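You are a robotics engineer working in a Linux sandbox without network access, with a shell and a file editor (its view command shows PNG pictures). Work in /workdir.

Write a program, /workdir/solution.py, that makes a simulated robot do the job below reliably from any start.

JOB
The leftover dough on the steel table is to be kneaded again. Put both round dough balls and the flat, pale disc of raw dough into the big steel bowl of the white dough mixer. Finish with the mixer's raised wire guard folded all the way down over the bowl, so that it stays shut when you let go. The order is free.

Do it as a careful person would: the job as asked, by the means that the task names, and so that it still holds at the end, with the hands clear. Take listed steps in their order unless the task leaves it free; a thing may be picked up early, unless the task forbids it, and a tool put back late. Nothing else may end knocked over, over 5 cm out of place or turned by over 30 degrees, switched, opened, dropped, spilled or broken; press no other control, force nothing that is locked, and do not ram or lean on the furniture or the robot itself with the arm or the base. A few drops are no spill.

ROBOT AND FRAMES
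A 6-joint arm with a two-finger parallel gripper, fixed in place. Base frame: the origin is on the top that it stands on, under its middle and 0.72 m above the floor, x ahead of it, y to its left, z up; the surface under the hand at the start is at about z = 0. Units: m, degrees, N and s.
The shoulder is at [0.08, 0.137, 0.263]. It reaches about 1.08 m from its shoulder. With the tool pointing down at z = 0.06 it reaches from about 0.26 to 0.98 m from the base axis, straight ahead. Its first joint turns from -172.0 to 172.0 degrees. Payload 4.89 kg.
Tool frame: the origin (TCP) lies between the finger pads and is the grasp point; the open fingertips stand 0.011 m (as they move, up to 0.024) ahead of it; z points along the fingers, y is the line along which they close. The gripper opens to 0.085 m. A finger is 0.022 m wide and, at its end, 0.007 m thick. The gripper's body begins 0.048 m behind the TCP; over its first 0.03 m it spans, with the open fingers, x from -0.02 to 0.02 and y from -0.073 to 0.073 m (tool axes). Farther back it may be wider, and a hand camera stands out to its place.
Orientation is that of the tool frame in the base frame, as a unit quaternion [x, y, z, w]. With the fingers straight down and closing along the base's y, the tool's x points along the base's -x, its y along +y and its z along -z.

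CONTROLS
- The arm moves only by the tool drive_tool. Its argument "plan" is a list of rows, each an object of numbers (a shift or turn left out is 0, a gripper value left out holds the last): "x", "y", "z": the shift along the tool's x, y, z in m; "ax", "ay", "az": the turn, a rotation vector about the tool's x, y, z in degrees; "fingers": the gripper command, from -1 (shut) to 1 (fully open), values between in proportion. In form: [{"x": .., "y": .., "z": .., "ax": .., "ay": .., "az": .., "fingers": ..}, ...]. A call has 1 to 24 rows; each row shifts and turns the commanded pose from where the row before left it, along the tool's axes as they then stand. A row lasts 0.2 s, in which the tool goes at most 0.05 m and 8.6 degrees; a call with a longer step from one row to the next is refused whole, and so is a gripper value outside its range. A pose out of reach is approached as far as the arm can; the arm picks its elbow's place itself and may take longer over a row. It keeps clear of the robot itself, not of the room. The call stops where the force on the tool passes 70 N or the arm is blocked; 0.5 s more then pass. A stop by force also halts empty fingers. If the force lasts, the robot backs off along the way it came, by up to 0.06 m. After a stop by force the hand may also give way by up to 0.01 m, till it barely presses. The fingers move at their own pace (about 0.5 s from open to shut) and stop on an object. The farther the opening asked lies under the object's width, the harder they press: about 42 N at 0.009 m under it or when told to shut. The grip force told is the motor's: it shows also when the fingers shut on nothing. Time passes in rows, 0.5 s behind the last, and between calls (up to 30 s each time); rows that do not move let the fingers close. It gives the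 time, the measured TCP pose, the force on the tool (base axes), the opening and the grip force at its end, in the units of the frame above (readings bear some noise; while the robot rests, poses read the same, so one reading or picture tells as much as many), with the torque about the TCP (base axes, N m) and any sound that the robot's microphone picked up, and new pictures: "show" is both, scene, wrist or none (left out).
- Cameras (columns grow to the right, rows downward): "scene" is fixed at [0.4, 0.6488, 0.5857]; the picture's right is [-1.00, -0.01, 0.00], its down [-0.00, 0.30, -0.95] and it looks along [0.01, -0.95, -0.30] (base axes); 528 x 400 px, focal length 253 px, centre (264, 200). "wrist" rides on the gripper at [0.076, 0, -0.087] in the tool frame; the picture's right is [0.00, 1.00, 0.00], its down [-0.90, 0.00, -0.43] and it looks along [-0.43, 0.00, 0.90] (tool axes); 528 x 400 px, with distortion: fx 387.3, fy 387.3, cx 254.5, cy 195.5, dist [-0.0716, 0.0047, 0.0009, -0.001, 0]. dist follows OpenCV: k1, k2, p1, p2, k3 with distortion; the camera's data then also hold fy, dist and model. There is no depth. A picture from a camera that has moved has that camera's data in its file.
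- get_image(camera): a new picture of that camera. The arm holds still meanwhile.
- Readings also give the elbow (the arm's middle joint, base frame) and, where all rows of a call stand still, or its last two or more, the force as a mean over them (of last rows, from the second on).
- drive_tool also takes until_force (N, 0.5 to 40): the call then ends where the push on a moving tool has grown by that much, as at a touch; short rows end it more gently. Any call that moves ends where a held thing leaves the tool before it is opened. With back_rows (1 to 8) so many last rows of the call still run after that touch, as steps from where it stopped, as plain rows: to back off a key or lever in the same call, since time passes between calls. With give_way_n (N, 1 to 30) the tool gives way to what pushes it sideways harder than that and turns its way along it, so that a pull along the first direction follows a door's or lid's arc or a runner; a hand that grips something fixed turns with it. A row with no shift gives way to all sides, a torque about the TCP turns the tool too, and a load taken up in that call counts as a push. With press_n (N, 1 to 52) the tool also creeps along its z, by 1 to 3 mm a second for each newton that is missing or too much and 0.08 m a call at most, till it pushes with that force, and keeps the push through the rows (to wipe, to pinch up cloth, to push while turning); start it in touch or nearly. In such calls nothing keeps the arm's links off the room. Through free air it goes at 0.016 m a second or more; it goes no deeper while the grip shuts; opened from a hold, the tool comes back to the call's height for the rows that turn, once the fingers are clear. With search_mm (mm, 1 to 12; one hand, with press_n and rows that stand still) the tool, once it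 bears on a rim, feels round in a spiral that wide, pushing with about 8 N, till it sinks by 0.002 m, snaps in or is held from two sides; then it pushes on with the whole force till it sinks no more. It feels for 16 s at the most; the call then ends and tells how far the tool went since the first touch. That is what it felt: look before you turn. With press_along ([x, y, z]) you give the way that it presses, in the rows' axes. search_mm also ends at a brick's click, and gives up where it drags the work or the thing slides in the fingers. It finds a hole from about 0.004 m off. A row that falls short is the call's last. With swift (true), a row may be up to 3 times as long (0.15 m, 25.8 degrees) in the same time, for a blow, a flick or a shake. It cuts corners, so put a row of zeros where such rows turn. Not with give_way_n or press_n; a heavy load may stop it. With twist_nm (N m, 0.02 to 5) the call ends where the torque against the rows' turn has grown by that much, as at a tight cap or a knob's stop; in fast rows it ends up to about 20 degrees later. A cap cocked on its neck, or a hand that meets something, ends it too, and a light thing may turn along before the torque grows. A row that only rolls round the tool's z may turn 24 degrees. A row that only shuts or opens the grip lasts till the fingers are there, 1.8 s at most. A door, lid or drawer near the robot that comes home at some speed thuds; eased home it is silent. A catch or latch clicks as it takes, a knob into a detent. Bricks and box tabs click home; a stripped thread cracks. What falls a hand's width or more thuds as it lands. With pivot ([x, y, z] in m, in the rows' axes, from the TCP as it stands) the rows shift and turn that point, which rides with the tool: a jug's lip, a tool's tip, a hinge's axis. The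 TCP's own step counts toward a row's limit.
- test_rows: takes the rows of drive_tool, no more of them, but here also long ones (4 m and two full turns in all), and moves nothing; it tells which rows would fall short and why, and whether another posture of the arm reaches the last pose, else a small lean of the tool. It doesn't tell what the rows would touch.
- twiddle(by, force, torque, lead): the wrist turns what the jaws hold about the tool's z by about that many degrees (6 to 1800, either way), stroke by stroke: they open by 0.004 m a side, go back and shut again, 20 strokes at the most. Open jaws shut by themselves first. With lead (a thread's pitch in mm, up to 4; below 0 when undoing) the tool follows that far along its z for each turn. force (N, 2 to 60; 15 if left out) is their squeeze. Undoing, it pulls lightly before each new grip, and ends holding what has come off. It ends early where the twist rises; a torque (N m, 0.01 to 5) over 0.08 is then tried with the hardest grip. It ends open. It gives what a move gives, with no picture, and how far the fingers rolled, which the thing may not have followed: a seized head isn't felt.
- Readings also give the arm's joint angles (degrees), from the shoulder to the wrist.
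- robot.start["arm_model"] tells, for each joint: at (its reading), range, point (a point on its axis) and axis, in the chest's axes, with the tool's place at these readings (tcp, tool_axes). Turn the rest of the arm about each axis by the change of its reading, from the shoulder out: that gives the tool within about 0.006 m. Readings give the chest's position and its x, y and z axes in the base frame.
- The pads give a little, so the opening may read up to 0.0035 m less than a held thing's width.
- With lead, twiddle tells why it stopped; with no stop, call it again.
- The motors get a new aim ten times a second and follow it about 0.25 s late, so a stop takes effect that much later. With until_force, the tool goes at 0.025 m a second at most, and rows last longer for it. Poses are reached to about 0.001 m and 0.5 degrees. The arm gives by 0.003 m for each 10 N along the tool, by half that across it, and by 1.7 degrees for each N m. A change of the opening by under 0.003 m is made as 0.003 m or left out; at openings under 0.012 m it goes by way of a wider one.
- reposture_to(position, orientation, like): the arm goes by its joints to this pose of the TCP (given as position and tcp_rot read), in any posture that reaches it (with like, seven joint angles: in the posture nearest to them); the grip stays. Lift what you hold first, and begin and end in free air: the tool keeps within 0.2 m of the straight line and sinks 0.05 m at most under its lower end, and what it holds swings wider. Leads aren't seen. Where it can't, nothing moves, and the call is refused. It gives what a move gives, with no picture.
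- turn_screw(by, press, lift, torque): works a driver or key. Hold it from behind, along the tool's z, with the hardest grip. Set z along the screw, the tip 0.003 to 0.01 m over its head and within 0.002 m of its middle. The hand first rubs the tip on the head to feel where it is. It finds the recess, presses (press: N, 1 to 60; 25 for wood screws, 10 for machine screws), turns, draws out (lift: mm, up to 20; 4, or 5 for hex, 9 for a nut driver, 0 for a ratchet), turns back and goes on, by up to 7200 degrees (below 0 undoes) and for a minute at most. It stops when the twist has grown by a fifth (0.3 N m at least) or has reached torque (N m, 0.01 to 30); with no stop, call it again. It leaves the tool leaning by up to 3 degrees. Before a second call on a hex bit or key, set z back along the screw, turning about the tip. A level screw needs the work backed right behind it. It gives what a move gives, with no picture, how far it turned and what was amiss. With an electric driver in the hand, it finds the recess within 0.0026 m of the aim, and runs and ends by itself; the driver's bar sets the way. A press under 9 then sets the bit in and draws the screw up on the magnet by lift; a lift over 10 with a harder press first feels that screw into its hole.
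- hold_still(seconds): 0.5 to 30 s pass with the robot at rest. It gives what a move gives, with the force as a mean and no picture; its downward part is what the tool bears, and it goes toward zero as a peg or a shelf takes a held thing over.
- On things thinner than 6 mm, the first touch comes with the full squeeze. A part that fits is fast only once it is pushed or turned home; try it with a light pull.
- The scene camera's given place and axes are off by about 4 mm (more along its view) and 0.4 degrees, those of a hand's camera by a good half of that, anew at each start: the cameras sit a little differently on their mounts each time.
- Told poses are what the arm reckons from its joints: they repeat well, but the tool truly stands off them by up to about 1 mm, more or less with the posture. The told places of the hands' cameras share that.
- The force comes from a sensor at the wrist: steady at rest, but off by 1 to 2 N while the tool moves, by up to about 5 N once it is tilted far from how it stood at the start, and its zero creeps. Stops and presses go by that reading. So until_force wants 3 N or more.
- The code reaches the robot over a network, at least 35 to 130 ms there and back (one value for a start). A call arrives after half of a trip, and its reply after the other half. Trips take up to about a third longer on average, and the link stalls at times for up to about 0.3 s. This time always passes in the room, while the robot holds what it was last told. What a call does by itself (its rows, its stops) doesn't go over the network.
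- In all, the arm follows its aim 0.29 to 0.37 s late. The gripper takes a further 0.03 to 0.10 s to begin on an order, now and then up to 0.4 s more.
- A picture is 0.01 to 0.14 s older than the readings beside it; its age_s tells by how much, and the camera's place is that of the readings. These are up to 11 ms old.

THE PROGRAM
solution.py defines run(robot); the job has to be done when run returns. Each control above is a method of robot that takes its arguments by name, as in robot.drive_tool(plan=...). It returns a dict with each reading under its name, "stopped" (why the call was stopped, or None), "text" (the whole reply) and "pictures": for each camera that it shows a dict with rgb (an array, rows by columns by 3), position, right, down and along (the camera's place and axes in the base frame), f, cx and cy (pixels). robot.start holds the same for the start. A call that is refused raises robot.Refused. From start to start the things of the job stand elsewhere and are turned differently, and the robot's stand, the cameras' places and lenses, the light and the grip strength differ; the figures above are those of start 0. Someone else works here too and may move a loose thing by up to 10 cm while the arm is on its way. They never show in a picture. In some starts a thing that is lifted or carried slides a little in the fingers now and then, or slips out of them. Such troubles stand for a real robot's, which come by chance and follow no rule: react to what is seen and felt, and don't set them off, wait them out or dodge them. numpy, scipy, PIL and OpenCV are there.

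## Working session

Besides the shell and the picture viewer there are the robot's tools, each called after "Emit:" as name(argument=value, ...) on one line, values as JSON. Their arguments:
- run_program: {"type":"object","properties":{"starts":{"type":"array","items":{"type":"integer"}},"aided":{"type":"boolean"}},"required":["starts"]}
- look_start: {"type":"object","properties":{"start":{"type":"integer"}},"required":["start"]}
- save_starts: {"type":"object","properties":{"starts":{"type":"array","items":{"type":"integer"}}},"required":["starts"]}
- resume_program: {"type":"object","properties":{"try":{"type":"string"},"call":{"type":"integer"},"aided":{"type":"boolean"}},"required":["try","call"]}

Start 0 reads:
t: 0.0
position: [0.4775, 0.0748, 0.5325]
tcp_rot: [0.0, 1.0, 0.0, 0.0]
contact_force: [0.0, 0.0, 0.0]
ft_torque: [0.0, 0.0, 0.0]
width: 0.0853
grip_force: 0.2
joint angles: [-8.3, -10.6, 0.0, 86.8, 76.2, 90.0, -8.3]
elbow: [-0.0168, 0.018, 0.681]
chest position: [-0.0001, 0.0001, 0.2629]
chest axes: [[1.0, 0.0, 0.0], [0.0, 1.0, 0.0], [0.0, 0.0, 1.0]]
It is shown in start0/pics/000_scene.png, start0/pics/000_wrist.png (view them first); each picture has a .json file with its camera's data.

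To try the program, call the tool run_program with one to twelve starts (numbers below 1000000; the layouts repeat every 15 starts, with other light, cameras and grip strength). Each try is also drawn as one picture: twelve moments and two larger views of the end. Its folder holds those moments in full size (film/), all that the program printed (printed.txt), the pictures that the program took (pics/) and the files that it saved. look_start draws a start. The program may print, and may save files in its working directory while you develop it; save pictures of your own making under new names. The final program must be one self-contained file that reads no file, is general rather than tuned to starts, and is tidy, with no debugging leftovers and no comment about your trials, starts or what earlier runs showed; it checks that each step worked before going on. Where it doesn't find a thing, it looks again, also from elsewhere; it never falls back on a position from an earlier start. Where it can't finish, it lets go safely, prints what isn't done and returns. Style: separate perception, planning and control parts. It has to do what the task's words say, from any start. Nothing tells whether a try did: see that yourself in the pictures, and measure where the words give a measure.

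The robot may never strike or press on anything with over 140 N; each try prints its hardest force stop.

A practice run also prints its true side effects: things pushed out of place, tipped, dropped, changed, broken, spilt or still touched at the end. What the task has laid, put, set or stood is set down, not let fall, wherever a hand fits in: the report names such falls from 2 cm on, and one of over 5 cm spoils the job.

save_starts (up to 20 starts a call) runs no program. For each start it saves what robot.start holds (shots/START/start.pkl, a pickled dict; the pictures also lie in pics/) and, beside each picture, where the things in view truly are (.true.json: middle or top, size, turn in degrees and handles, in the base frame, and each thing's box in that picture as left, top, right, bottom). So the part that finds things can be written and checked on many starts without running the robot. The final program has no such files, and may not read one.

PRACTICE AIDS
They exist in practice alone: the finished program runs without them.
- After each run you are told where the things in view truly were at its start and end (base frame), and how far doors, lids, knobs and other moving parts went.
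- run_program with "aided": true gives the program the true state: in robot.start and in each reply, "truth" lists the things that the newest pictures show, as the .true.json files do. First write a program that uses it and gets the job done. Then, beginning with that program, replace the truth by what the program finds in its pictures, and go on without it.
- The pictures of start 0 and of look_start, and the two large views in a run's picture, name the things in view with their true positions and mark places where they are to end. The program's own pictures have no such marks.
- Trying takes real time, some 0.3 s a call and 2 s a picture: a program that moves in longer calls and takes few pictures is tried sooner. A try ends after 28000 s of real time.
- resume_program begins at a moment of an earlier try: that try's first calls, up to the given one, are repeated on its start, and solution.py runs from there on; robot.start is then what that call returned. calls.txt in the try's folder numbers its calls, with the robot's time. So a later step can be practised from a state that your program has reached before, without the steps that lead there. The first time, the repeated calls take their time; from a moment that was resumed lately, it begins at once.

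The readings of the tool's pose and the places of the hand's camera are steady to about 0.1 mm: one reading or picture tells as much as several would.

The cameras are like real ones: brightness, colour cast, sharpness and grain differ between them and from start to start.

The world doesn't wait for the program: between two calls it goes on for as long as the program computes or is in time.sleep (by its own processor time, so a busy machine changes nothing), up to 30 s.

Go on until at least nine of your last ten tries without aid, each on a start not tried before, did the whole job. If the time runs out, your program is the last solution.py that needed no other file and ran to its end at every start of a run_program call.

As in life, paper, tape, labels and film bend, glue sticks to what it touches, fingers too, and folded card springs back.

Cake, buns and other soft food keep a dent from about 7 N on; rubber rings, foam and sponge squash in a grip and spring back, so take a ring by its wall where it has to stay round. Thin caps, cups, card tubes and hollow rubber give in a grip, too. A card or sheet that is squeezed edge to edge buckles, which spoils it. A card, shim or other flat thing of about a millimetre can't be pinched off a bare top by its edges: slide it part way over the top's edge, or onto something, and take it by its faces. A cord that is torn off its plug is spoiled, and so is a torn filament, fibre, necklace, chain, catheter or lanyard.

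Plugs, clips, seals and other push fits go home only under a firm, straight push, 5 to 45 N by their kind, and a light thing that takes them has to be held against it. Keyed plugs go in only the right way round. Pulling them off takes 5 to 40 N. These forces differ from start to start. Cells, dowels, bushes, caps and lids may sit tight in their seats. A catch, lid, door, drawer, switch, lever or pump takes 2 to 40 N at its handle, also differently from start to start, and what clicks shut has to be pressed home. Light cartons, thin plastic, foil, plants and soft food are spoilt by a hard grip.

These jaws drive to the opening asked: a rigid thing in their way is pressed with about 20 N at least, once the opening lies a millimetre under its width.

```bash
cd /workdir; ls -laR . | head -50; cat start0/pics/*.json
```

```text
.:
total 16
drwxr-xr-x  4 agent agent 4096 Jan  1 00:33 .
drwxr-xr-x 22 root  root  4096 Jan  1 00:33 ..
drwxr-xr-x  2 agent agent 4096 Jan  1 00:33 pics
drwxr-xr-x  3 agent agent 4096 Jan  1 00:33 start0

./pics:
total 8
drwxr-xr-x 2 agent agent 4096 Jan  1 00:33 .
drwxr-xr-x 4 agent agent 4096 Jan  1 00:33 ..

./start0:
total 12
drwxr-xr-x 3 agent agent 4096 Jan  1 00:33 .
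drwxr-xr-x 4 agent agent 4096 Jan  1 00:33 ..
drwxr-xr-x 2 agent agent 4096 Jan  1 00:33 pics

./start0/pics:
total 588
drwxr-xr-x 2 agent agent   4096 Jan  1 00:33 .
drwxr-xr-x 3 agent agent   4096 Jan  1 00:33 ..
-rw-r--r-- 1 agent agent    193 Jan  1  1970 000_scene.json
-rw-r--r-- 1 agent agent 343618 Jan  1  1970 000_scene.png
-rw-r--r-- 1 agent agent    275 Jan  1  1970 000_wrist.json
-rw-r--r-- 1 agent agent 241568 Jan  1  1970 000_wrist.png
{"position": [0.4, 0.6488, 0.5857], "right": [-1.0, -0.0097, 0.0], "down": [-0.0029, 0.2973, -0.9548], "along": [0.0093, -0.9547, -0.2973], "f": 252.7, "cx": 264.0, "cy": 200.0, "age_s": 0.032}{"position": [0.4011, 0.0745, 0.6198], "right": [0.0004, 1.0, -0.0007], "down": [0.9027, -0.0001, 0.4301], "along": [0.4301, -0.0008, -0.9027], "f": 387.3, "cx": 254.5, "cy": 195.5, "fy": 387.3, "dist": [-0.0716, 0.0047, 0.0009, -0.001, 0], "model": "radial", "age_s": 0.051}
```

View /workdir/start0/pics/000_scene.png

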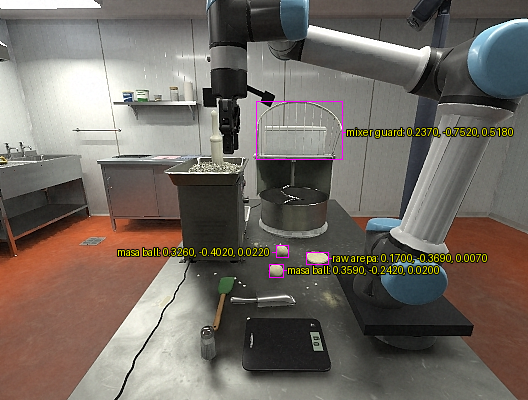

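View /workdir/start0/pics/000_wrist.png

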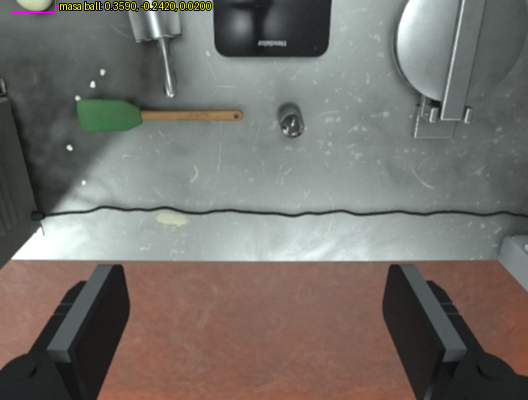

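Emit:
save_starts(starts=[0,1,2,3,4,5,6,7,8,9,10,11,12,13,14])

```text
shots/0: start.pkl, pics/000_scene.true.json, pics/000_wrist.true.json
shots/1: start.pkl, pics/000_scene.true.json, pics/000_wrist.true.json
shots/2: start.pkl, pics/000_scene.true.json, pics/000_wrist.true.json
shots/3: start.pkl, pics/000_scene.true.json, pics/000_wrist.true.json
shots/4: start.pkl, pics/000_scene.true.json, pics/000_wrist.true.json
shots/5: start.pkl, pics/000_scene.true.json, pics/000_wrist.true.json
shots/6: start.pkl, pics/000_scene.true.json, pics/000_wrist.true.json
shots/7: start.pkl, pics/000_scene.true.json, pics/000_wrist.true.json
shots/8: start.pkl, pics/000_scene.true.json, pics/000_wrist.true.json
shots/9: start.pkl, pics/000_scene.true.json, pics/000_wrist.true.json
shots/10: start.pkl, pics/000_scene.true.json, pics/000_wrist.true.json
shots/11: start.pkl, pics/000_scene.true.json, pics/000_wrist.true.json
shots/12: start.pkl, pics/000_scene.true.json, pics/000_wrist.true.json
shots/13: start.pkl, pics/000_scene.true.json, pics/000_wrist.true.json
shots/14: start.pkl, pics/000_scene.true.json, pics/000_wrist.true.json
```

```bash
cd /workdir; nproc; free -g; python3 -c "import cv2,scipy,numpy;print(cv2.__version__,scipy.__version__,numpy.__version__)"; pip list 2>/dev/null
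```

```text
2
               total        used        free      shared  buff/cache   available
Mem:               3           0           3           0           0           3
Swap:              0           0           0
4.12.0 1.16.1 2.3.5
```

```bash
cd /workdir; ls shots/0 shots/0/pics; cat shots/0/pics/*.true.json; python3 -c "
import pickle
d=pickle.load(open('shots/0/start.pkl','rb'))
for k,v in d.items():
    if k=='pictures':
        for c,p in v.items(): print(c,{a:(b if a!='rgb' else b.shape) for a,b in p.items()})
    else: print(k,repr(v))
"
python3 - <<E
import json
for i in range(15):
    print(i, open(f'/workdir/shots/{i}/pics/000_scene.true.json').read().replace('\n','').replace('  ',''))
    print(open(f'/workdir/shots/{i}/pics/000_scene.json').read())
E
```

```text
shots/0:
pics
start.pkl

shots/0/pics:
000_scene.json
000_scene.png
000_scene.true.json
000_wrist.json
000_wrist.png
000_wrist.true.json
{"time_s": 0.0, "things": [{"name": "masa ball", "centre": [0.326, -0.402, 0.022], "corners": [[0.35, -0.411, 0.025], [0.337, -0.376, 0.022], [0.3, -0.39, 0.02], [0.313, -0.427, 0.019]], "top_z": 0.046, "box": [276, 245, 288, 257]}, {"name": "masa ball", "centre": [0.359, -0.242, 0.02], "corners": [[0.381, -0.259, 0.021], [0.382, -0.224, 0.019], [0.339, -0.223, 0.018], [0.341, -0.263, 0.019]], "top_z": 0.043, "box": [269, 264, 283, 277]}, {"name": "raw arepa", "centre": [0.17, -0.369, 0.007], "corners": [[0.213, -0.347, 0.006], [0.159, -0.322, 0.006], [0.122, -0.385, 0.006], [0.192, -0.415, 0.006]], "top_z": 0.014, "box": [306, 252, 328, 264]}, {"name": "mixer guard", "centre": [0.237, -0.752, 0.518], "handles": [[0.24, -0.775, 0.693]], "moves": "turns", "axis": [1.0, 0.0, 0.0], "pivot": [0.24, -0.777, 0.409], "now": 134.5, "shut_open": [0.0, 134.0], "box":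 [256, 101, 342, 159]}]}{"time_s": 0.0, "things": [{"name": "masa ball", "centre": [0.326, -0.402, 0.022], "corners": [[0.35, -0.411, 0.025], [0.337, -0.376, 0.022], [0.3, -0.39, 0.02], [0.313, -0.427, 0.019]], "top_z": 0.046}, {"name": "masa ball", "centre": [0.359, -0.242, 0.02], "corners": [[0.381, -0.259, 0.021], [0.382, -0.224, 0.019], [0.339, -0.223, 0.018], [0.341, -0.263, 0.019]], "top_z": 0.043, "box": [11, -16, 55, 12]}, {"name": "raw arepa", "centre": [0.17, -0.369, 0.007], "corners": [[0.213, -0.347, 0.006], [0.159, -0.322, 0.006], [0.122, -0.385, 0.006], [0.192, -0.415, 0.006]], "top_z": 0.014}, {"name": "mixer guard", "centre": [0.237, -0.752, 0.518], "handles": [[0.24, -0.775, 0.693]], "moves": "turns", "axis": [1.0, 0.0, 0.0], "pivot": [0.24, -0.777, 0.409], "now": 134.5, "shut_open": [0.0, 134.0]}]}stopped None
text 't: 0.0\nposition: [0.4775, 0.0748, 0.5325]\ntcp_rot: [0.0, 1.0, 0.0, 0.0]\ncontact_force: [0.0, 0.0, 0.0]\nft_torque: [0.0, 0.0, 0.0]\nwidth: 0.0853\ngrip_force: 0.2\njoint angles: [-8.3, -10.6, 0.0, 86.8, 76.2, 90.0, -8.3]\nelbow: [-0.0168, 0.018, 0.681]\nchest position: [-0.0001, 0.0001, 0.2629]\nchest axes: [[1.0, 0.0, 0.0], [0.0, 1.0, 0.0], [0.0, 0.0, 1.0]]'
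t 0.0
position [0.4775, 0.0748, 0.5325]
tcp_rot [0.0, 1.0, 0.0, 0.0]
contact_force [0.0, 0.0, 0.0]
ft_torque [0.0, 0.0, 0.0]
width 0.0853
grip_force 0.2
joint angles [-8.3, -10.6, 0.0, 86.8, 76.2, 90.0, -8.3]
elbow [-0.0168, 0.018, 0.681]
chest position [-0.0001, 0.0001, 0.2629]
chest axes [[1.0, 0.0, 0.0], [0.0, 1.0, 0.0], [0.0, 0.0, 1.0]]
scene {'position': array([0.4   , 0.6488, 0.5857]), 'right': array([-1.    , -0.0097,  0.    ]), 'down': array([-0.0029,  0.2973, -0.9548]), 'along': array([ 0.0093, -0.9547, -0.2973]), 'f': 252.7, 'cx': 264.0, 'cy': 200.0, 'age_s': 0.032, 'rgb': (400, 528, 3)}
wrist {'position': array([0.4011, 0.0745, 0.6198]), 'right': array([ 4.e-04,  1.e+00, -7.e-04]), 'down': array([ 9.027e-01, -1.000e-04,  4.301e-01]), 'along': array([ 4.301e-01, -8.000e-04, -9.027e-01]), 'f': 387.3, 'cx': 254.5, 'cy': 195.5, 'fy': 387.3, 'dist': array([-0.0716,  0.0047,  0.0009, -0.001 ,  0.    ]), 'model': 'radial', 'age_s': 0.051, 'rgb': (400, 528, 3)}
arm_model {'at': [-8.26, -10.62, 0.0, 86.78, 76.18, 89.99, -8.27], 'range': [[-170.0, 170.0], [-95.0, 112.0], [0.0, 0.0], [2.0, 164.0], [-66.0, 273.0], [-170.0, 170.0], [-175.0, 175.0]], 'point': [[0.06, 0.0, 0.0], [0.0798, 0.1366, 0.0], [0.0798, 0.1366, 0.0], [-0.0165, 0.0182, 0.4178], [0.3601, -0.0365, 0.5116], [0.3784, 0.0892, 0.5116], [0.4774, 0.0748, 0.4116]], 'axis': [[0.0, 0.0, 1.0], [0.1437, 0.9896, 0.0], [0.0, 0.0, 0.0], [0.1437, 0.9896, 0.0], [-0.1437, -0.9896, 0.0], [-0.9896, 0.1437, -0.0006], [0.0006, 0.0, -1.0]], 'slides': [False, False, False, False, False, False, False], 'tcp': [0.4775, 0.0748, 0.2696], 'tool_axes': [[-1.0, -0.0001, -0.0006], [-0.0001, 1.0, 0.0], [0.0006, 0.0, -1.0]]}
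0 {"time_s": 0.0, "things": [{"name": "masa ball", "centre": [0.326, -0.402, 0.022], "corners": [[0.35, -0.411, 0.025], [0.337, -0.376, 0.022], [0.3, -0.39, 0.02], [0.313, -0.427, 0.019]], "top_z": 0.046, "box": [276, 245, 288, 257]}, {"name": "masa ball", "centre": [0.359, -0.242, 0.02], "corners": [[0.381, -0.259, 0.021], [0.382, -0.224, 0.019], [0.339, -0.223, 0.018], [0.341, -0.263, 0.019]], "top_z": 0.043, "box": [269, 264, 283, 277]}, {"name": "raw arepa", "centre": [0.17, -0.369, 0.007], "corners": [[0.213, -0.347, 0.006], [0.159, -0.322, 0.006], [0.122, -0.385, 0.006], [0.192, -0.415, 0.006]], "top_z": 0.014, "box": [306, 252, 328, 264]}, {"name": "mixer guard", "centre": [0.237, -0.752, 0.518], "handles": [[0.24, -0.775, 0.693]], "moves": "turns", "axis": [1.0, 0.0, 0.0], "pivot": [0.24, -0.777, 0.409], "now": 134.5, "shut_open": [0.0, 134.0], "box": [256, 101, 342, 159]}]}
{"position": [0.4, 0.6488, 0.5857], "right": [-1.0, -0.0097, 0.0], "down": [-0.0029, 0.2973, -0.9548], "along": [0.0093, -0.9547, -0.2973], "f": 252.7, "cx": 264.0, "cy": 200.0, "age_s": 0.032}
1 {"time_s": 0.0, "things": [{"name": "masa ball", "centre": [0.326, -0.402, 0.022], "corners": [[0.35, -0.411, 0.025], [0.337, -0.376, 0.022], [0.3, -0.39, 0.02], [0.313, -0.427, 0.019]], "top_z": 0.046, "box": [343, 291, 355, 303]}, {"name": "mixer bowl", "top": [0.24, -0.759, 0.036], "size": [0.272, 0.272], "yaw": -90.0}, {"name": "masa ball", "centre": [0.359, -0.242, 0.02], "corners": [[0.381, -0.259, 0.021], [0.382, -0.224, 0.019], [0.339, -0.223, 0.018], [0.341, -0.263, 0.019]], "top_z": 0.043, "box": [333, 315, 348, 330]}, {"name": "raw arepa", "centre": [0.17, -0.369, 0.007], "corners": [[0.213, -0.347, 0.006], [0.159, -0.322, 0.006], [0.122, -0.385, 0.006], [0.192, -0.415, 0.006]], "top_z": 0.014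, "box": [373, 305, 393, 321]}, {"name": "mixer guard", "centre": [0.237, -0.752, 0.518], "handles": [[0.24, -0.775, 0.693]], "moves": "turns", "axis": [1.0, 0.0, 0.0], "pivot": [0.24, -0.777, 0.409], "now": 134.5, "shut_open": [0.0, 134.0], "box": [332, 152, 404, 206]}]}
{"position": [0.4005, 0.4988, 0.7457], "right": [-0.9323, -0.3616, 0.0], "down": [-0.0972, 0.2506, -0.9632], "along": [0.3483, -0.898, -0.2688], "f": 198.3, "cx": 264.0, "cy": 200.0, "age_s": 0.11}
2 {"time_s": 0.0, "things": [{"name": "masa ball", "centre": [0.326, -0.402, 0.022], "corners": [[0.35, -0.411, 0.025], [0.337, -0.376, 0.022], [0.3, -0.39, 0.02], [0.313, -0.427, 0.019]], "top_z": 0.046, "box": [230, 274, 243, 287]}, {"name": "masa ball", "centre": [0.359, -0.242, 0.02], "corners": [[0.381, -0.259, 0.021], [0.382, -0.224, 0.019], [0.339, -0.223, 0.018], [0.341, -0.263, 0.019]], "top_z": 0.043, "box": [225, 303, 240, 318]}, {"name": "raw arepa", "centre": [0.17, -0.369, 0.007], "corners": [[0.213, -0.347, 0.006], [0.159, -0.322, 0.006], [0.122, -0.385, 0.006], [0.192, -0.415, 0.006]], "top_z": 0.014, "box": [262, 275, 285, 292]}, {"name": "mixer guard", "centre": [0.237, -0.752, 0.518], "handles": [[0.24, -0.775, 0.693]], "moves": "turns", "axis": [1.0, 0.0, 0.0], "pivot": [0.24, -0.777, 0.409], "now": 134.5, "shut_open": [0.0, 134.0], "box": [196, 110, 290, 174]}]}
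{"position": [0.3997, 0.4989, 0.7456], "right": [-0.9767, 0.2147, 0.0], "down": [0.0793, 0.3609, -0.9292], "along": [-0.1995, -0.9076, -0.3695], "f": 255.8, "cx": 264.0, "cy": 200.0, "age_s": 0.094}
3 {"time_s": 0.0, "things": [{"name": "masa ball", "centre": [0.326, -0.402, 0.022], "corners": [[0.35, -0.411, 0.025], [0.337, -0.376, 0.022], [0.3, -0.39, 0.02], [0.313, -0.427, 0.019]], "top_z": 0.046, "box": [314, 272, 328, 285]}, {"name": "masa ball", "centre": [0.359, -0.242, 0.02], "corners": [[0.381, -0.259, 0.021], [0.382, -0.224, 0.019], [0.339, -0.223, 0.018], [0.341, -0.263, 0.019]], "top_z": 0.043, "box": [304, 297, 321, 314]}, {"name": "raw arepa", "centre": [0.17, -0.369, 0.007], "corners": [[0.213, -0.347, 0.006], [0.159, -0.322, 0.006], [0.122, -0.385, 0.006], [0.192, -0.415, 0.006]], "top_z": 0.014, "box": [349, 283, 378, 301]}, {"name": "mixer guard", "centre": [0.237, -0.752, 0.518], "handles": [[0.24, -0.775, 0.693]], "moves": "turns", "axis": [1.0, 0.0, 0.0], "pivot": [0.24, -0.777, 0.409], "now": 134.5, "shut_open": [0.0, 134.0], "box": [296, 105, 401, 172]}]}
{"position": [0.4002, 0.4988, 0.5857], "right": [-0.9856, -0.1692, 0.0], "down": [-0.0452, 0.263, -0.9637], "along": [0.1631, -0.9498, -0.2668], "f": 250.6, "cx": 264.0, "cy": 200.0, "age_s": 0.093}
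4 {"time_s": 0.0, "things": [{"name": "masa ball", "centre": [0.326, -0.352, 0.022], "corners": [[0.35, -0.361, 0.025], [0.337, -0.326, 0.022], [0.3, -0.34, 0.02], [0.313, -0.377, 0.019]], "top_z": 0.046, "box": [157, 252, 170, 263]}, {"name": "masa ball", "centre": [0.359, -0.192, 0.02], "corners": [[0.381, -0.209, 0.021], [0.382, -0.174, 0.019], [0.339, -0.173, 0.018], [0.341, -0.213, 0.019]], "top_z": 0.043, "box": [153, 272, 168, 285]}, {"name": "raw arepa", "centre": [0.17, -0.319, 0.007], "corners": [[0.213, -0.297, 0.006], [0.159, -0.272, 0.006], [0.122, -0.335, 0.006], [0.192, -0.365, 0.006]], "top_z": 0.014, "box": [188, 247, 209, 259]}, {"name": "mixer guard", "centre": [0.237, -0.702, 0.518], "handles": [[0.24, -0.725, 0.693]], "moves": "turns", "axis": [1.0, 0.0, 0.0], "pivot": [0.24, -0.727, 0.409], "now": 134.5, "shut_open": [0.0, 134.0], "box": [108, 110, 200, 169]}]}
{"position": [0.3993, 0.6491, 0.5857], "right": [-0.8376, 0.5463, 0.0], "down": [0.1673, 0.2565, -0.9519], "along": [-0.5201, -0.7973, -0.3063], "f": 210.1, "cx": 264.0, "cy": 200.0, "age_s": 0.084}
5 {"time_s": 0.0, "things": [{"name": "masa ball", "centre": [0.326, -0.402, 0.022], "corners": [[0.35, -0.412, 0.025], [0.337, -0.377, 0.022], [0.3, -0.39, 0.02], [0.313, -0.427, 0.019]], "top_z": 0.046, "box": [335, 313, 349, 327]}, {"name": "masa ball", "centre": [0.359, -0.242, 0.02], "corners": [[0.381, -0.26, 0.021], [0.382, -0.224, 0.019], [0.339, -0.223, 0.018], [0.341, -0.263, 0.019]], "top_z": 0.043, "box": [327, 338, 344, 356]}, {"name": "raw arepa", "centre": [0.17, -0.37, 0.007], "corners": [[0.213, -0.347, 0.006], [0.159, -0.322, 0.006], [0.122, -0.385, 0.006], [0.192, -0.416, 0.006]], "top_z": 0.014, "box": [371, 327, 401, 347]}, {"name": "mixer guard", "centre": [0.236, -0.752, 0.518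], "handles": [[0.24, -0.775, 0.693]], "moves": "turns", "axis": [1.0, 0.0, 0.0], "pivot": [0.24, -0.777, 0.409], "now": 134.5, "shut_open": [0.0, 134.0], "box": [317, 165, 410, 221]}]}
{"position": [0.4003, 0.4988, 0.5859], "right": [-0.9567, -0.291, 0.0], "down": [-0.0244, 0.0801, -0.9965], "along": [0.29, -0.9534, -0.0838], "f": 209.1, "cx": 264.0, "cy": 200.0, "age_s": 0.041}
6 {"time_s": 0.0, "things": [{"name": "masa ball", "centre": [0.326, -0.402, 0.022], "corners": [[0.35, -0.411, 0.025], [0.337, -0.376, 0.022], [0.3, -0.39, 0.02], [0.313, -0.427, 0.019]], "top_z": 0.046, "box": [220, 250, 231, 260]}, {"name": "masa ball", "centre": [0.359, -0.242, 0.02], "corners": [[0.381, -0.259, 0.021], [0.382, -0.224, 0.019], [0.339, -0.223, 0.018], [0.341, -0.263, 0.019]], "top_z": 0.043, "box": [209, 273, 222, 285]}, {"name": "raw arepa", "centre": [0.17, -0.369, 0.007], "corners": [[0.213, -0.347, 0.006], [0.159, -0.322, 0.006], [0.122, -0.385, 0.006], [0.192, -0.415, 0.006]], "top_z": 0.014, "box": [246, 253, 265, 267]}, {"name": "mixer guard", "centre": [0.237, -0.752, 0.518], "handles": [[0.24, -0.775, 0.693]], "moves": "turns", "axis": [1.0, 0.0, 0.0], "pivot": [0.24, -0.777, 0.409], "now": 134.5, "shut_open": [0.0, 134.0], "box": [196, 117, 277, 165]}]}
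{"position": [0.2199, 0.4989, 0.7456], "right": [-0.9945, 0.105, 0.0], "down": [0.043, 0.4073, -0.9123], "along": [-0.0958, -0.9072, -0.4096], "f": 212.3, "cx": 264.0, "cy": 200.0, "age_s": 0.05}
7 {"time_s": 0.0, "things": [{"name": "masa ball", "centre": [0.326, -0.402, 0.022], "corners": [[0.35, -0.411, 0.025], [0.337, -0.376, 0.022], [0.3, -0.39, 0.02], [0.313, -0.427, 0.019]], "top_z": 0.046, "box": [186, 283, 199, 295]}, {"name": "mixer bowl", "top": [0.24, -0.759, 0.036], "size": [0.272, 0.272], "yaw": -90.0}, {"name": "masa ball", "centre": [0.359, -0.242, 0.02], "corners": [[0.381, -0.259, 0.021], [0.382, -0.224, 0.019], [0.339, -0.223, 0.018], [0.341, -0.263, 0.019]], "top_z": 0.043, "box": [183, 310, 198, 325]}, {"name": "raw arepa", "centre": [0.17, -0.369, 0.007], "corners": [[0.213, -0.347, 0.006], [0.159, -0.322, 0.006], [0.122, -0.385, 0.006], [0.192, -0.415, 0.006]], "top_z": 0.014, "box": [216, 279, 225, 293]}, {"name": "mixer guard", "centre": [0.237, -0.752, 0.518], "handles": [[0.24, -0.775, 0.693]], "moves": "turns", "axis": [1.0, 0.0, 0.0], "pivot": [0.24, -0.777, 0.409], "now": 134.5, "shut_open": [0.0, 134.0], "box": [143, 135, 220, 194]}]}
{"position": [0.3995, 0.499, 0.7457], "right": [-0.8989, 0.4381, 0.0], "down": [0.1406, 0.2885, -0.9471], "along": [-0.415, -0.8514, -0.3209], "f": 220.8, "cx": 264.0, "cy": 200.0, "age_s": 0.036}
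8 {"time_s": 0.0, "things": [{"name": "masa ball", "centre": [0.326, -0.402, 0.022], "corners": [[0.35, -0.411, 0.025], [0.337, -0.376, 0.022], [0.3, -0.39, 0.02], [0.313, -0.427, 0.019]], "top_z": 0.046, "box": [233, 259, 243, 270]}, {"name": "masa ball", "centre": [0.359, -0.242, 0.02], "corners": [[0.381, -0.259, 0.021], [0.382, -0.224, 0.019], [0.339, -0.223, 0.018], [0.341, -0.263, 0.019]], "top_z": 0.043, "box": [228, 283, 241, 296]}, {"name": "raw arepa", "centre": [0.17, -0.369, 0.007], "corners": [[0.213, -0.347, 0.006], [0.159, -0.322, 0.006], [0.122, -0.385, 0.006], [0.192, -0.415, 0.006]], "top_z": 0.014, "box": [259, 260, 279, 274]}, {"name": "mixer guard", "centre": [0.237, -0.752, 0.518], "handles": [[0.24, -0.775, 0.693]], "moves": "turns", "axis": [1.0, 0.0, 0.0], "pivot": [0.24, -0.777, 0.409], "now": 134.5, "shut_open": [0.0, 134.0], "box": [203, 119, 284, 174]}]}
{"position": [0.3998, 0.4988, 0.7456], "right": [-0.9734, 0.2291, 0.0], "down": [0.0863, 0.3669, -0.9263], "along": [-0.2122, -0.9016, -0.3769], "f": 219.5, "cx": 264.0, "cy": 200.0, "age_s": 0.088}
9 {"time_s": 0.0, "things": [{"name": "masa ball", "centre": [0.326, -0.352, 0.022], "corners": [[0.35, -0.362, 0.025], [0.337, -0.327, 0.022], [0.3, -0.34, 0.02], [0.313, -0.377, 0.019]], "top_z": 0.046, "box": [249, 306, 262, 320]}, {"name": "mixer bowl", "top": [0.24, -0.709, 0.036], "size": [0.272, 0.272], "yaw": -90.0}, {"name": "masa ball", "centre": [0.359, -0.192, 0.02], "corners": [[0.381, -0.21, 0.021], [0.382, -0.174, 0.019], [0.339, -0.173, 0.018], [0.341, -0.213, 0.019]], "top_z": 0.043, "box": [242, 338, 258, 356]}, {"name": "raw arepa", "centre": [0.17, -0.32, 0.007], "corners": [[0.213, -0.297, 0.006], [0.159, -0.272, 0.006], [0.122, -0.335, 0.006], [0.192, -0.366, 0.006]], "top_z":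 0.014, "box": [281, 308, 297, 326]}, {"name": "mixer guard", "centre": [0.236, -0.702, 0.518], "handles": [[0.24, -0.725, 0.693]], "moves": "turns", "axis": [1.0, 0.0, 0.0], "pivot": [0.24, -0.727, 0.409], "now": 134.5, "shut_open": [0.0, 134.0], "box": [219, 140, 291, 201]}]}
{"position": [0.3998, 0.4988, 0.7457], "right": [-0.9902, 0.14, 0.0], "down": [0.0393, 0.2779, -0.9598], "along": [-0.1343, -0.9504, -0.2806], "f": 246.8, "cx": 264.0, "cy": 200.0, "age_s": 0.069}
10 {"time_s": 0.0, "things": [{"name": "masa ball", "centre": [0.326, -0.402, 0.022], "corners": [[0.35, -0.412, 0.025], [0.337, -0.377, 0.022], [0.3, -0.39, 0.02], [0.313, -0.427, 0.019]], "top_z": 0.046, "box": [192, 306, 206, 320]}, {"name": "mixer bowl", "top": [0.24, -0.759, 0.036], "size": [0.272, 0.272], "yaw": -90.0}, {"name": "masa ball", "centre": [0.359, -0.242, 0.02], "corners": [[0.381, -0.26, 0.021], [0.382, -0.224, 0.019], [0.339, -0.223, 0.018], [0.341, -0.263, 0.019]], "top_z": 0.043, "box": [187, 337, 204, 355]}, {"name": "raw arepa", "centre": [0.17, -0.37, 0.007], "corners": [[0.213, -0.347, 0.006], [0.159, -0.322, 0.006], [0.122, -0.385, 0.006], [0.192, -0.416, 0.006]], "top_z": 0.014, "box": [226, 302, 240, 319]}, {"name": "mixer guard", "centre": [0.236, -0.752, 0.518], "handles": [[0.24, -0.775, 0.693]], "moves": "turns", "axis": [1.0, 0.0, 0.0], "pivot": [0.24, -0.777, 0.409], "now": 134.5, "shut_open": [0.0, 134.0], "box": [150, 138, 232, 203]}]}
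{"position": [0.3995, 0.4989, 0.7457], "right": [-0.9244, 0.3813, 0.0], "down": [0.1088, 0.2637, -0.9584], "along": [-0.3655, -0.886, -0.2853], "f": 251.3, "cx": 264.0, "cy": 200.0, "age_s": 0.118}
11 {"time_s": 0.0, "things": [{"name": "masa ball", "centre": [0.326, -0.352, 0.022], "corners": [[0.35, -0.361, 0.025], [0.337, -0.326, 0.022], [0.3, -0.34, 0.02], [0.313, -0.377, 0.019]], "top_z": 0.046, "box": [252, 306, 265, 320]}, {"name": "mixer bowl", "top": [0.24, -0.709, 0.036], "size": [0.272, 0.272], "yaw": -90.0}, {"name": "masa ball", "centre": [0.359, -0.192, 0.02], "corners": [[0.381, -0.209, 0.021], [0.382, -0.174, 0.019], [0.339, -0.173, 0.018], [0.341, -0.213, 0.019]], "top_z": 0.043, "box": [245, 334, 261, 352]}, {"name": "raw arepa", "centre": [0.17, -0.319, 0.007], "corners": [[0.213, -0.297, 0.006], [0.159, -0.272, 0.006], [0.122, -0.335, 0.006], [0.192, -0.365, 0.006]], "top_z": 0.014, "box": [284, 310, 308, 327]}, {"name": "mixer guard", "centre": [0.237, -0.702, 0.518], "handles": [[0.24, -0.725, 0.693]], "moves": "turns", "axis": [1.0, 0.0, 0.0], "pivot": [0.24, -0.727, 0.409], "now": 134.5, "shut_open": [0.0, 134.0], "box": [229, 160, 310, 212]}]}
{"position": [0.3999, 0.4987, 0.5859], "right": [-0.9939, 0.1107, 0.0], "down": [0.0103, 0.0927, -0.9956], "along": [-0.1102, -0.9895, -0.0933], "f": 212.7, "cx": 264.0, "cy": 200.0, "age_s": 0.104}
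12 {"time_s": 0.0, "things": [{"name": "masa ball", "centre": [0.326, -0.402, 0.022], "corners": [[0.35, -0.412, 0.025], [0.337, -0.377, 0.022], [0.3, -0.39, 0.02], [0.313, -0.427, 0.019]], "top_z": 0.046, "box": [203, 302, 217, 316]}, {"name": "mixer bowl", "top": [0.24, -0.759, 0.036], "size": [0.272, 0.272], "yaw": -90.0}, {"name": "masa ball", "centre": [0.359, -0.242, 0.02], "corners": [[0.381, -0.26, 0.021], [0.382, -0.224, 0.019], [0.339, -0.223, 0.018], [0.341, -0.263, 0.019]], "top_z": 0.043, "box": [197, 334, 214, 352]}, {"name": "raw arepa", "centre": [0.17, -0.37, 0.007], "corners": [[0.213, -0.347, 0.006], [0.159, -0.322, 0.006], [0.122, -0.385, 0.006], [0.192, -0.416, 0.006]], "top_z": 0.014, "box": [238, 300, 252, 318]}, {"name": "mixer guard", "centre": [0.236, -0.752, 0.518], "handles": [[0.24, -0.775, 0.693]], "moves": "turns", "axis": [1.0, 0.0, 0.0], "pivot": [0.24, -0.777, 0.409], "now": 134.5, "shut_open": [0.0, 134.0], "box": [164, 127, 249, 194]}]}
{"position": [0.3996, 0.4989, 0.7456], "right": [-0.9533, 0.3021, 0.0], "down": [0.09, 0.2838, -0.9546], "along": [-0.2884, -0.91, -0.2977], "f": 268.0, "cx": 264.0, "cy": 200.0, "age_s": 0.039}
13 {"time_s": 0.0, "things": [{"name": "masa ball", "centre": [0.326, -0.402, 0.022], "corners": [[0.35, -0.412, 0.025], [0.337, -0.377, 0.022], [0.3, -0.39, 0.02], [0.313, -0.427, 0.019]], "top_z": 0.046, "box": [307, 304, 320, 318]}, {"name": "mixer bowl", "top": [0.24, -0.759, 0.036], "size": [0.272, 0.272], "yaw": -90.0}, {"name": "masa ball", "centre": [0.359, -0.242, 0.02], "corners": [[0.381, -0.26, 0.021], [0.382, -0.224, 0.019], [0.339, -0.223, 0.018], [0.341, -0.263, 0.019]], "top_z": 0.043, "box": [298, 333, 314, 350]}, {"name": "raw arepa", "centre": [0.17, -0.37, 0.007], "corners": [[0.213, -0.347,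 0.006], [0.159, -0.322, 0.006], [0.122, -0.385, 0.006], [0.192, -0.416, 0.006]], "top_z": 0.014, "box": [340, 314, 358, 331]}, {"name": "mixer guard", "centre": [0.236, -0.752, 0.518], "handles": [[0.24, -0.775, 0.693]], "moves": "turns", "axis": [1.0, 0.0, 0.0], "pivot": [0.24, -0.777, 0.409], "now": 134.5, "shut_open": [0.0, 134.0], "box": [289, 141, 366, 201]}]}
{"position": [0.4002, 0.4988, 0.7457], "right": [-0.9897, -0.1429, 0.0], "down": [-0.0385, 0.2669, -0.9629], "along": [0.1376, -0.9531, -0.2697], "f": 249.9, "cx": 264.0, "cy": 200.0, "age_s": 0.058}
14 {"time_s": 0.0, "things": [{"name": "masa ball", "centre": [0.326, -0.352, 0.022], "corners": [[0.35, -0.361, 0.025], [0.337, -0.326, 0.022], [0.3, -0.34, 0.02], [0.313, -0.377, 0.019]], "top_z": 0.046, "box": [317, 245, 329, 257]}, {"name": "masa ball", "centre": [0.359, -0.192, 0.02], "corners": [[0.381, -0.209, 0.021], [0.382, -0.174, 0.019], [0.339, -0.173, 0.018], [0.341, -0.213, 0.019]], "top_z": 0.043, "box": [300, 266, 313, 279]}, {"name": "raw arepa", "centre": [0.17, -0.319, 0.007], "corners": [[0.213, -0.297, 0.006], [0.159, -0.272, 0.006], [0.122, -0.335, 0.006], [0.192, -0.365, 0.006]], "top_z": 0.014, "box": [345, 260, 369, 277]}, {"name": "mixer guard", "centre": [0.237, -0.702, 0.518], "handles": [[0.24, -0.725, 0.693]], "moves": "turns", "axis": [1.0, 0.0, 0.0], "pivot": [0.24, -0.727, 0.409], "now": 134.5, "shut_open": [0.0, 134.0], "box": [322, 95, 430, 161]}]}
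{"position": [0.2205, 0.499, 0.7455], "right": [-0.9023, -0.431, 0.0], "down": [-0.2095, 0.4385, -0.874], "along": [0.3767, -0.7886, -0.486], "f": 222.2, "cx": 264.0, "cy": 200.0, "age_s": 0.017}
```

```bash
cd /workdir; mkdir -p v; python3 - <<E
import cv2,numpy as np
ims=[cv2.imread(f'shots/{i}/pics/000_scene.png') for i in range(15)]
for i,m in enumerate(ims): cv2.putText(m,str(i),(5,25),0,0.8,(0,255,255),2)
ims.append(ims[0]*0)
cv2.imwrite('v/a.png',np.vstack([np.hstack(ims[r*3:r*3+3]) for r in range(3)]))
cv2.imwrite('v/b.png',np.vstack([np.hstack(ims[r*3:r*3+3]) for r in range(3,5)]))
E
```

```text
(no output)
```

View /workdir/v/a.png

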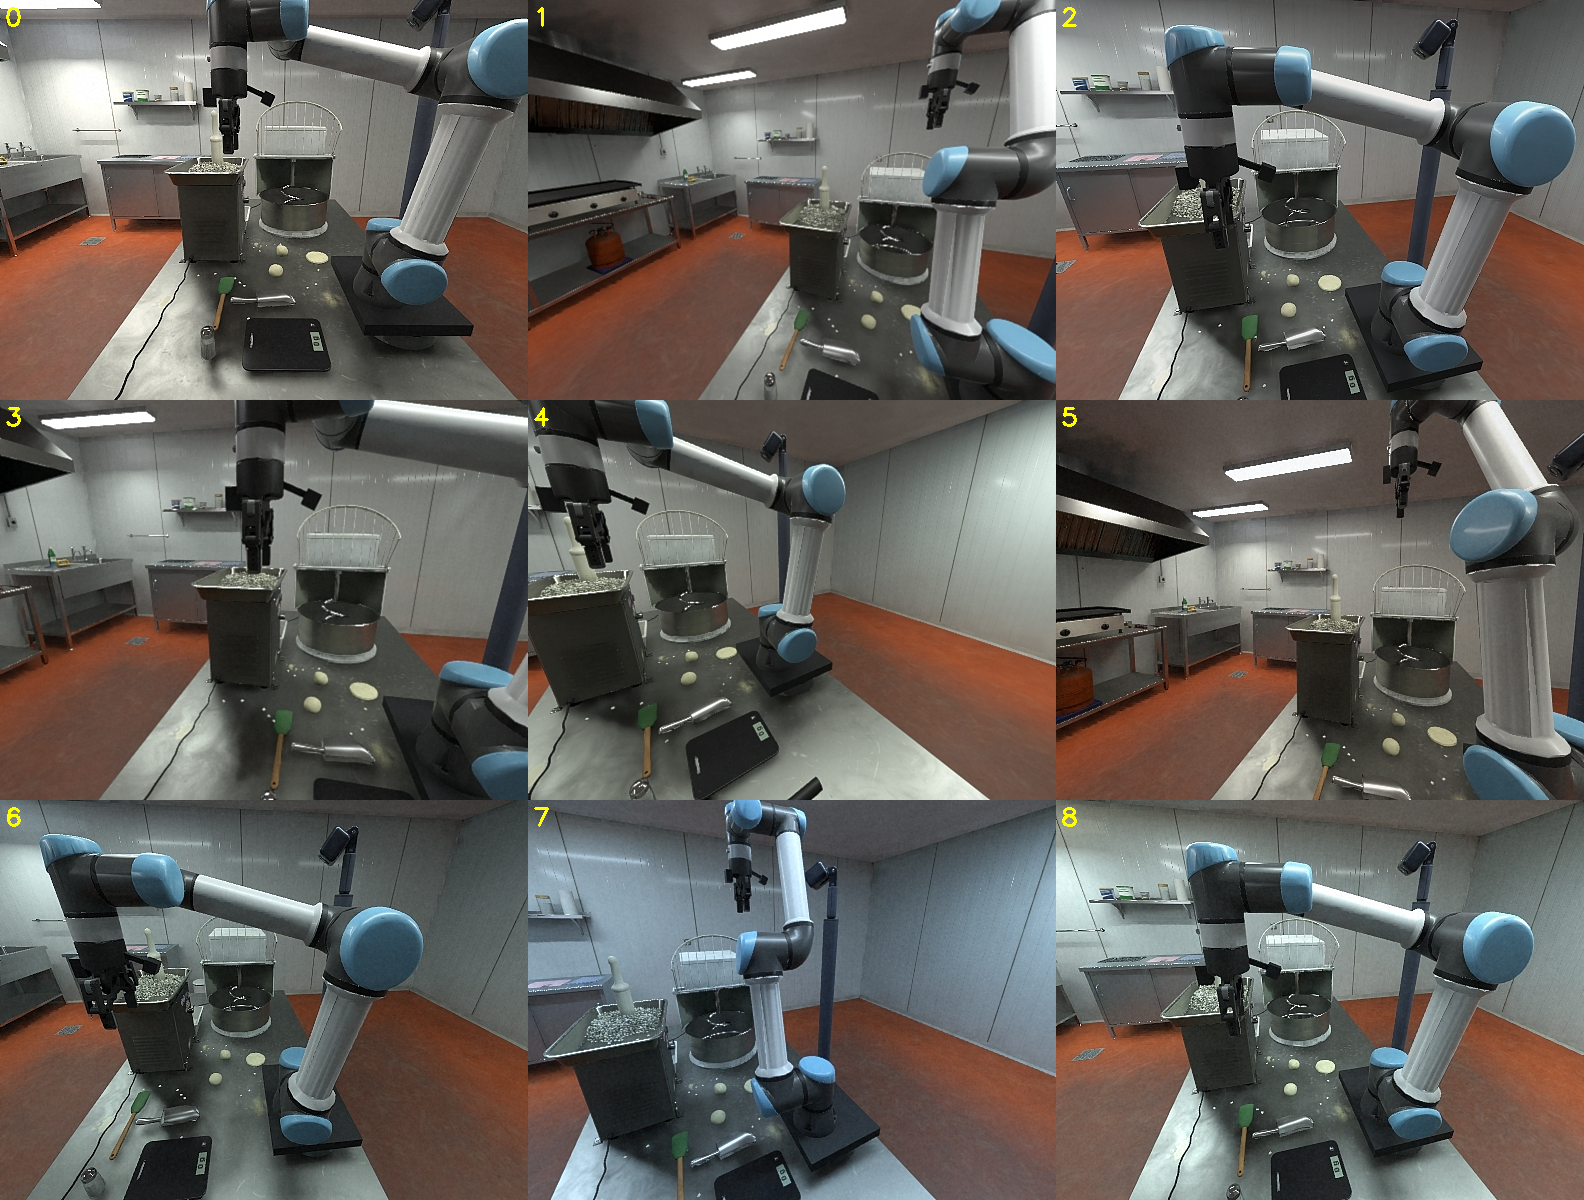

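View /workdir/v/b.png

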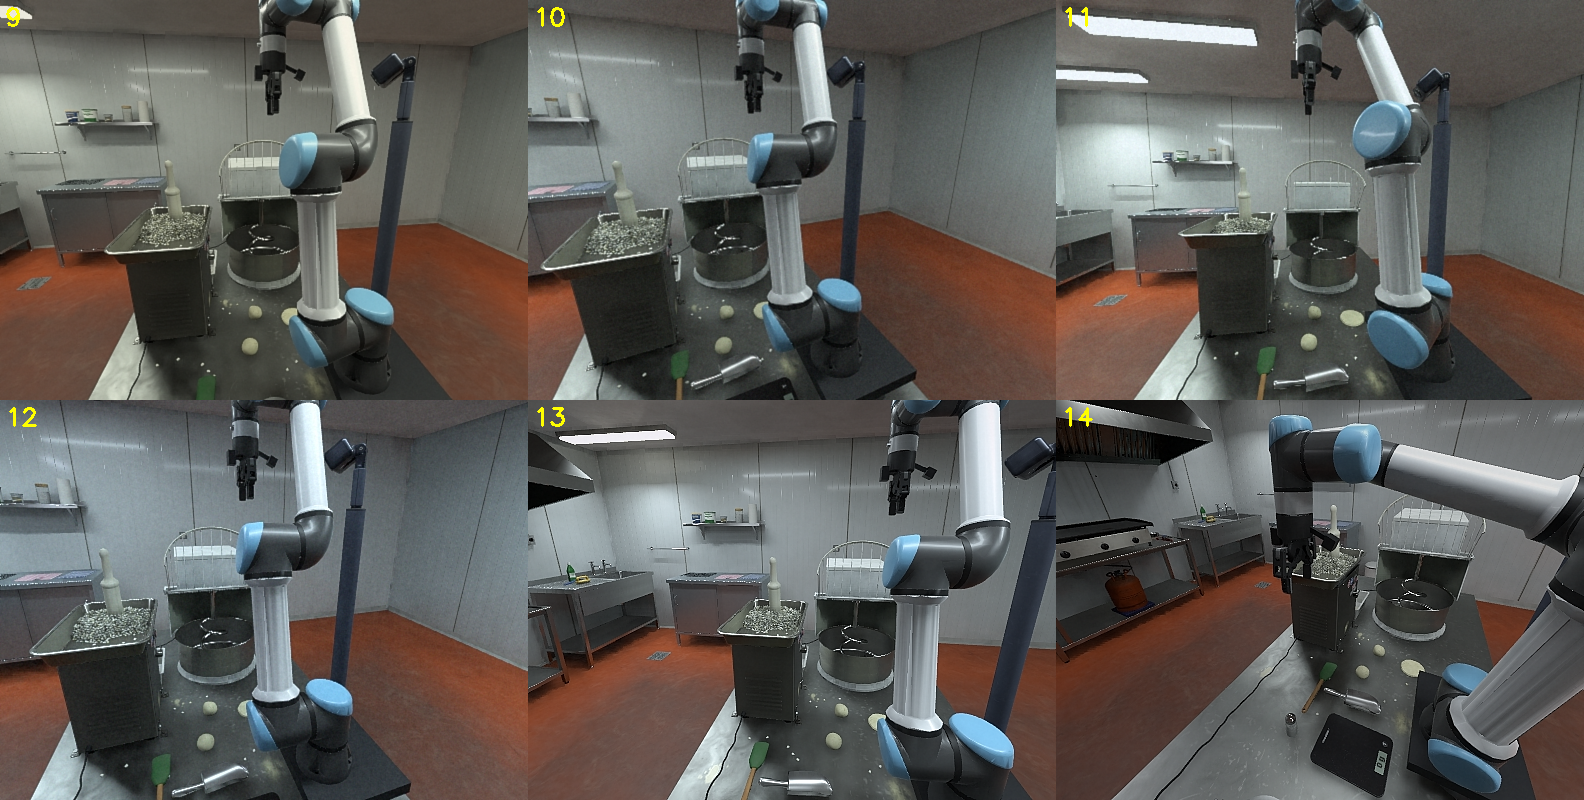

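```bash
cd /workdir; python3 - <<E
import pickle
for i in range(15):
    d=pickle.load(open(f'shots/{i}/start.pkl','rb'))
    w=d['pictures']['wrist'] if 'pictures' in d else d['wrist']
    print(i,d['position'],d['tcp_rot'],d['joint angles'],d['chest position'],w['position'],w['along'],w['f'],w['cx'],w['cy'],w['dist'][:2])
print(d.keys())
E
```

```text
0 [0.4775, 0.0748, 0.5325] [0.0, 1.0, 0.0, 0.0] [-8.3, -10.6, 0.0, 86.8, 76.2, 90.0, -8.3] [-0.0001, 0.0001, 0.2629] [0.4011 0.0745 0.6198] [ 4.301e-01 -8.000e-04 -9.027e-01] 387.3 254.5 195.5 [-0.0716  0.0047]
1 [0.2281, -0.3139, 0.8025] [0.0, 1.0, 0.0, 0.001] [-84.0, 12.0, 0.0, 9.2, 21.2, 89.9, -84.0] [0.0001, -0.0001, 0.2629] [ 0.1529 -0.313   0.8897] [ 4.313e-01 -7.000e-04 -9.022e-01] 387.3 254.5 195.5 [-0.0716  0.0047]
2 [0.4769, 0.0741, 0.5329] [0.0, 1.0, 0.001, 0.001] [-8.4, -10.7, 0.0, 86.9, 76.2, 89.9, -8.4] [0.0001, 0.0, 0.2631] [0.4014 0.0737 0.6199] [ 4.317e-01  7.000e-04 -9.020e-01] 387.3 254.5 195.5 [-0.0716  0.0047]
3 [0.4775, 0.075, 0.5327] [0.0, 1.0, 0.001, 0.001] [-8.3, -10.6, 0.0, 86.8, 76.2, 89.9, -8.3] [-0.0, -0.0001, 0.263] [0.4012 0.0744 0.6199] [ 4.299e-01  2.000e-04 -9.028e-01] 387.3 254.5 195.5 [-0.0716  0.0047]
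4 [0.4796, 0.0915, 0.533] [0.001, 1.0, 0.001, 0.0] [-5.9, -9.9, 0.0, 86.1, 76.3, 89.9, -5.8] [-0.0002, -0.0001, 0.263] [0.4035 0.0912 0.6202] [ 4.306e-01 -9.000e-04 -9.026e-01] 387.3 254.5 195.5 [-0.0716  0.0047]
5 [0.3533, -0.1602, 0.8023] [0.0, 1.0, -0.001, 0.0] [-52.3, 6.6, 0.0, 17.0, 23.7, 90.0, -52.2] [0.0001, 0.0, 0.2629] [ 0.2775 -0.1594  0.8896] [ 4.322e-01 -6.000e-04 -9.018e-01] 387.3 254.5 195.5 [-0.0716  0.0047]
6 [0.4767, 0.0751, 0.5326] [0.001, 1.0, 0.0, 0.0] [-8.2, -10.7, 0.0, 86.8, 76.1, 90.0, -8.1] [0.0003, -0.0001, 0.2631] [0.4008 0.075  0.6198] [ 0.4302 -0.0023 -0.9028] 387.3 254.5 195.5 [-0.0716  0.0047]
7 [0.176, -0.3463, 0.8016] [0.001, 1.0, 0.0, 0.0] [-93.0, 16.0, 0.0, 2.3, 18.3, 90.0, -93.0] [0.0002, 0.0, 0.2629] [ 0.1008 -0.3467  0.8892] [ 4.305e-01  1.000e-04 -9.026e-01] 387.3 254.5 195.5 [-0.0716  0.0047]
8 [0.4774, 0.0747, 0.5327] [0.0, 1.0, 0.0, 0.0] [-8.3, -10.6, 0.0, 86.8, 76.2, 90.0, -8.3] [-0.0002, 0.0, 0.263] [0.4012 0.0745 0.6199] [ 4.308e-01 -9.000e-04 -9.025e-01] 387.3 254.5 195.5 [-0.0716  0.0047]
9 [0.2642, -0.2841, 0.8023] [0.0, 1.0, 0.0, 0.0] [-76.8, 10.2, 0.0, 12.0, 22.2, 90.0, -76.8] [-0.0001, -0.0, 0.263] [ 0.1884 -0.2845  0.8896] [ 4.294e-01 -3.000e-04 -9.031e-01] 387.3 254.5 195.5 [-0.0716  0.0047]
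10 [0.1904, -0.3381, 0.8023] [0.0, 1.0, 0.0, 0.0] [-90.6, 14.6, 0.0, 4.8, 19.3, 90.0, -90.6] [0.0001, 0.0, 0.2631] [ 0.1151 -0.338   0.8894] [ 4.291e-01 -5.000e-04 -9.032e-01] 387.3 254.5 195.5 [-0.0716  0.0047]
11 [0.3573, -0.1511, 0.8024] [0.0, 1.0, 0.0, 0.0] [-50.6, 6.5, 0.0, 17.2, 23.7, 90.0, -50.6] [0.0, -0.0002, 0.2628] [ 0.282  -0.1507  0.8896] [ 4.294e-01 -6.000e-04 -9.032e-01] 387.3 254.5 195.5 [-0.0716  0.0047]
12 [0.1843, -0.3406, 0.8026] [0.001, 1.0, 0.0, -0.001] [-91.6, 15.2, 0.0, 3.4, 18.7, 90.1, -91.5] [0.0, -0.0002, 0.263] [ 0.1081 -0.3408  0.8901] [ 4.298e-01 -9.000e-04 -9.029e-01] 387.3 254.5 195.5 [-0.0716  0.0047]
13 [0.2062, -0.3282, 0.8023] [0.0, 1.0, 0.0, 0.0] [-87.9, 13.3, 0.0, 6.9, 20.2, 90.0, -87.9] [0.0, 0.0001, 0.2632] [ 0.1308 -0.3278  0.8897] [ 0.4311 -0.0023 -0.9023] 387.3 254.5 195.5 [-0.0716  0.0047]
14 [0.4796, 0.0917, 0.5325] [0.0, 1.0, 0.0, 0.0] [-5.9, -9.9, 0.0, 86.2, 76.3, 90.0, -5.9] [0.0001, -0.0001, 0.263] [0.4041 0.092  0.6199] [ 4.313e-01  5.000e-04 -9.022e-01] 387.3 254.5 195.5 [-0.0716  0.0047]
dict_keys(['stopped', 'text', 't', 'position', 'tcp_rot', 'contact_force', 'ft_torque', 'width', 'grip_force', 'joint angles', 'elbow', 'chest position', 'chest axes', 'pictures', 'arm_model'])
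```

```bash
cd /workdir; python3 - <<E
import cv2,numpy as np
def crop(i,b,s=5):
    m=cv2.imread(f'shots/{i}/pics/000_scene.png')[b[1]:b[3],b[0]:b[2]]
    return cv2.resize(m,None,fx=s,fy=s,interpolation=cv2.INTER_CUBIC)
cv2.imwrite('v/a.png',np.hstack([crop(3,(270,95,420,305)),crop(14,(300,80,450,290))]))
ims=[cv2.imread(f'shots/{i}/pics/000_wrist.png') for i in (1,5,7,9,11,13)]
cv2.imwrite('v/b.png',np.vstack([np.hstack(ims[r*3:r*3+3]) for r in range(2)]))
E
```

```text
(no output)
```

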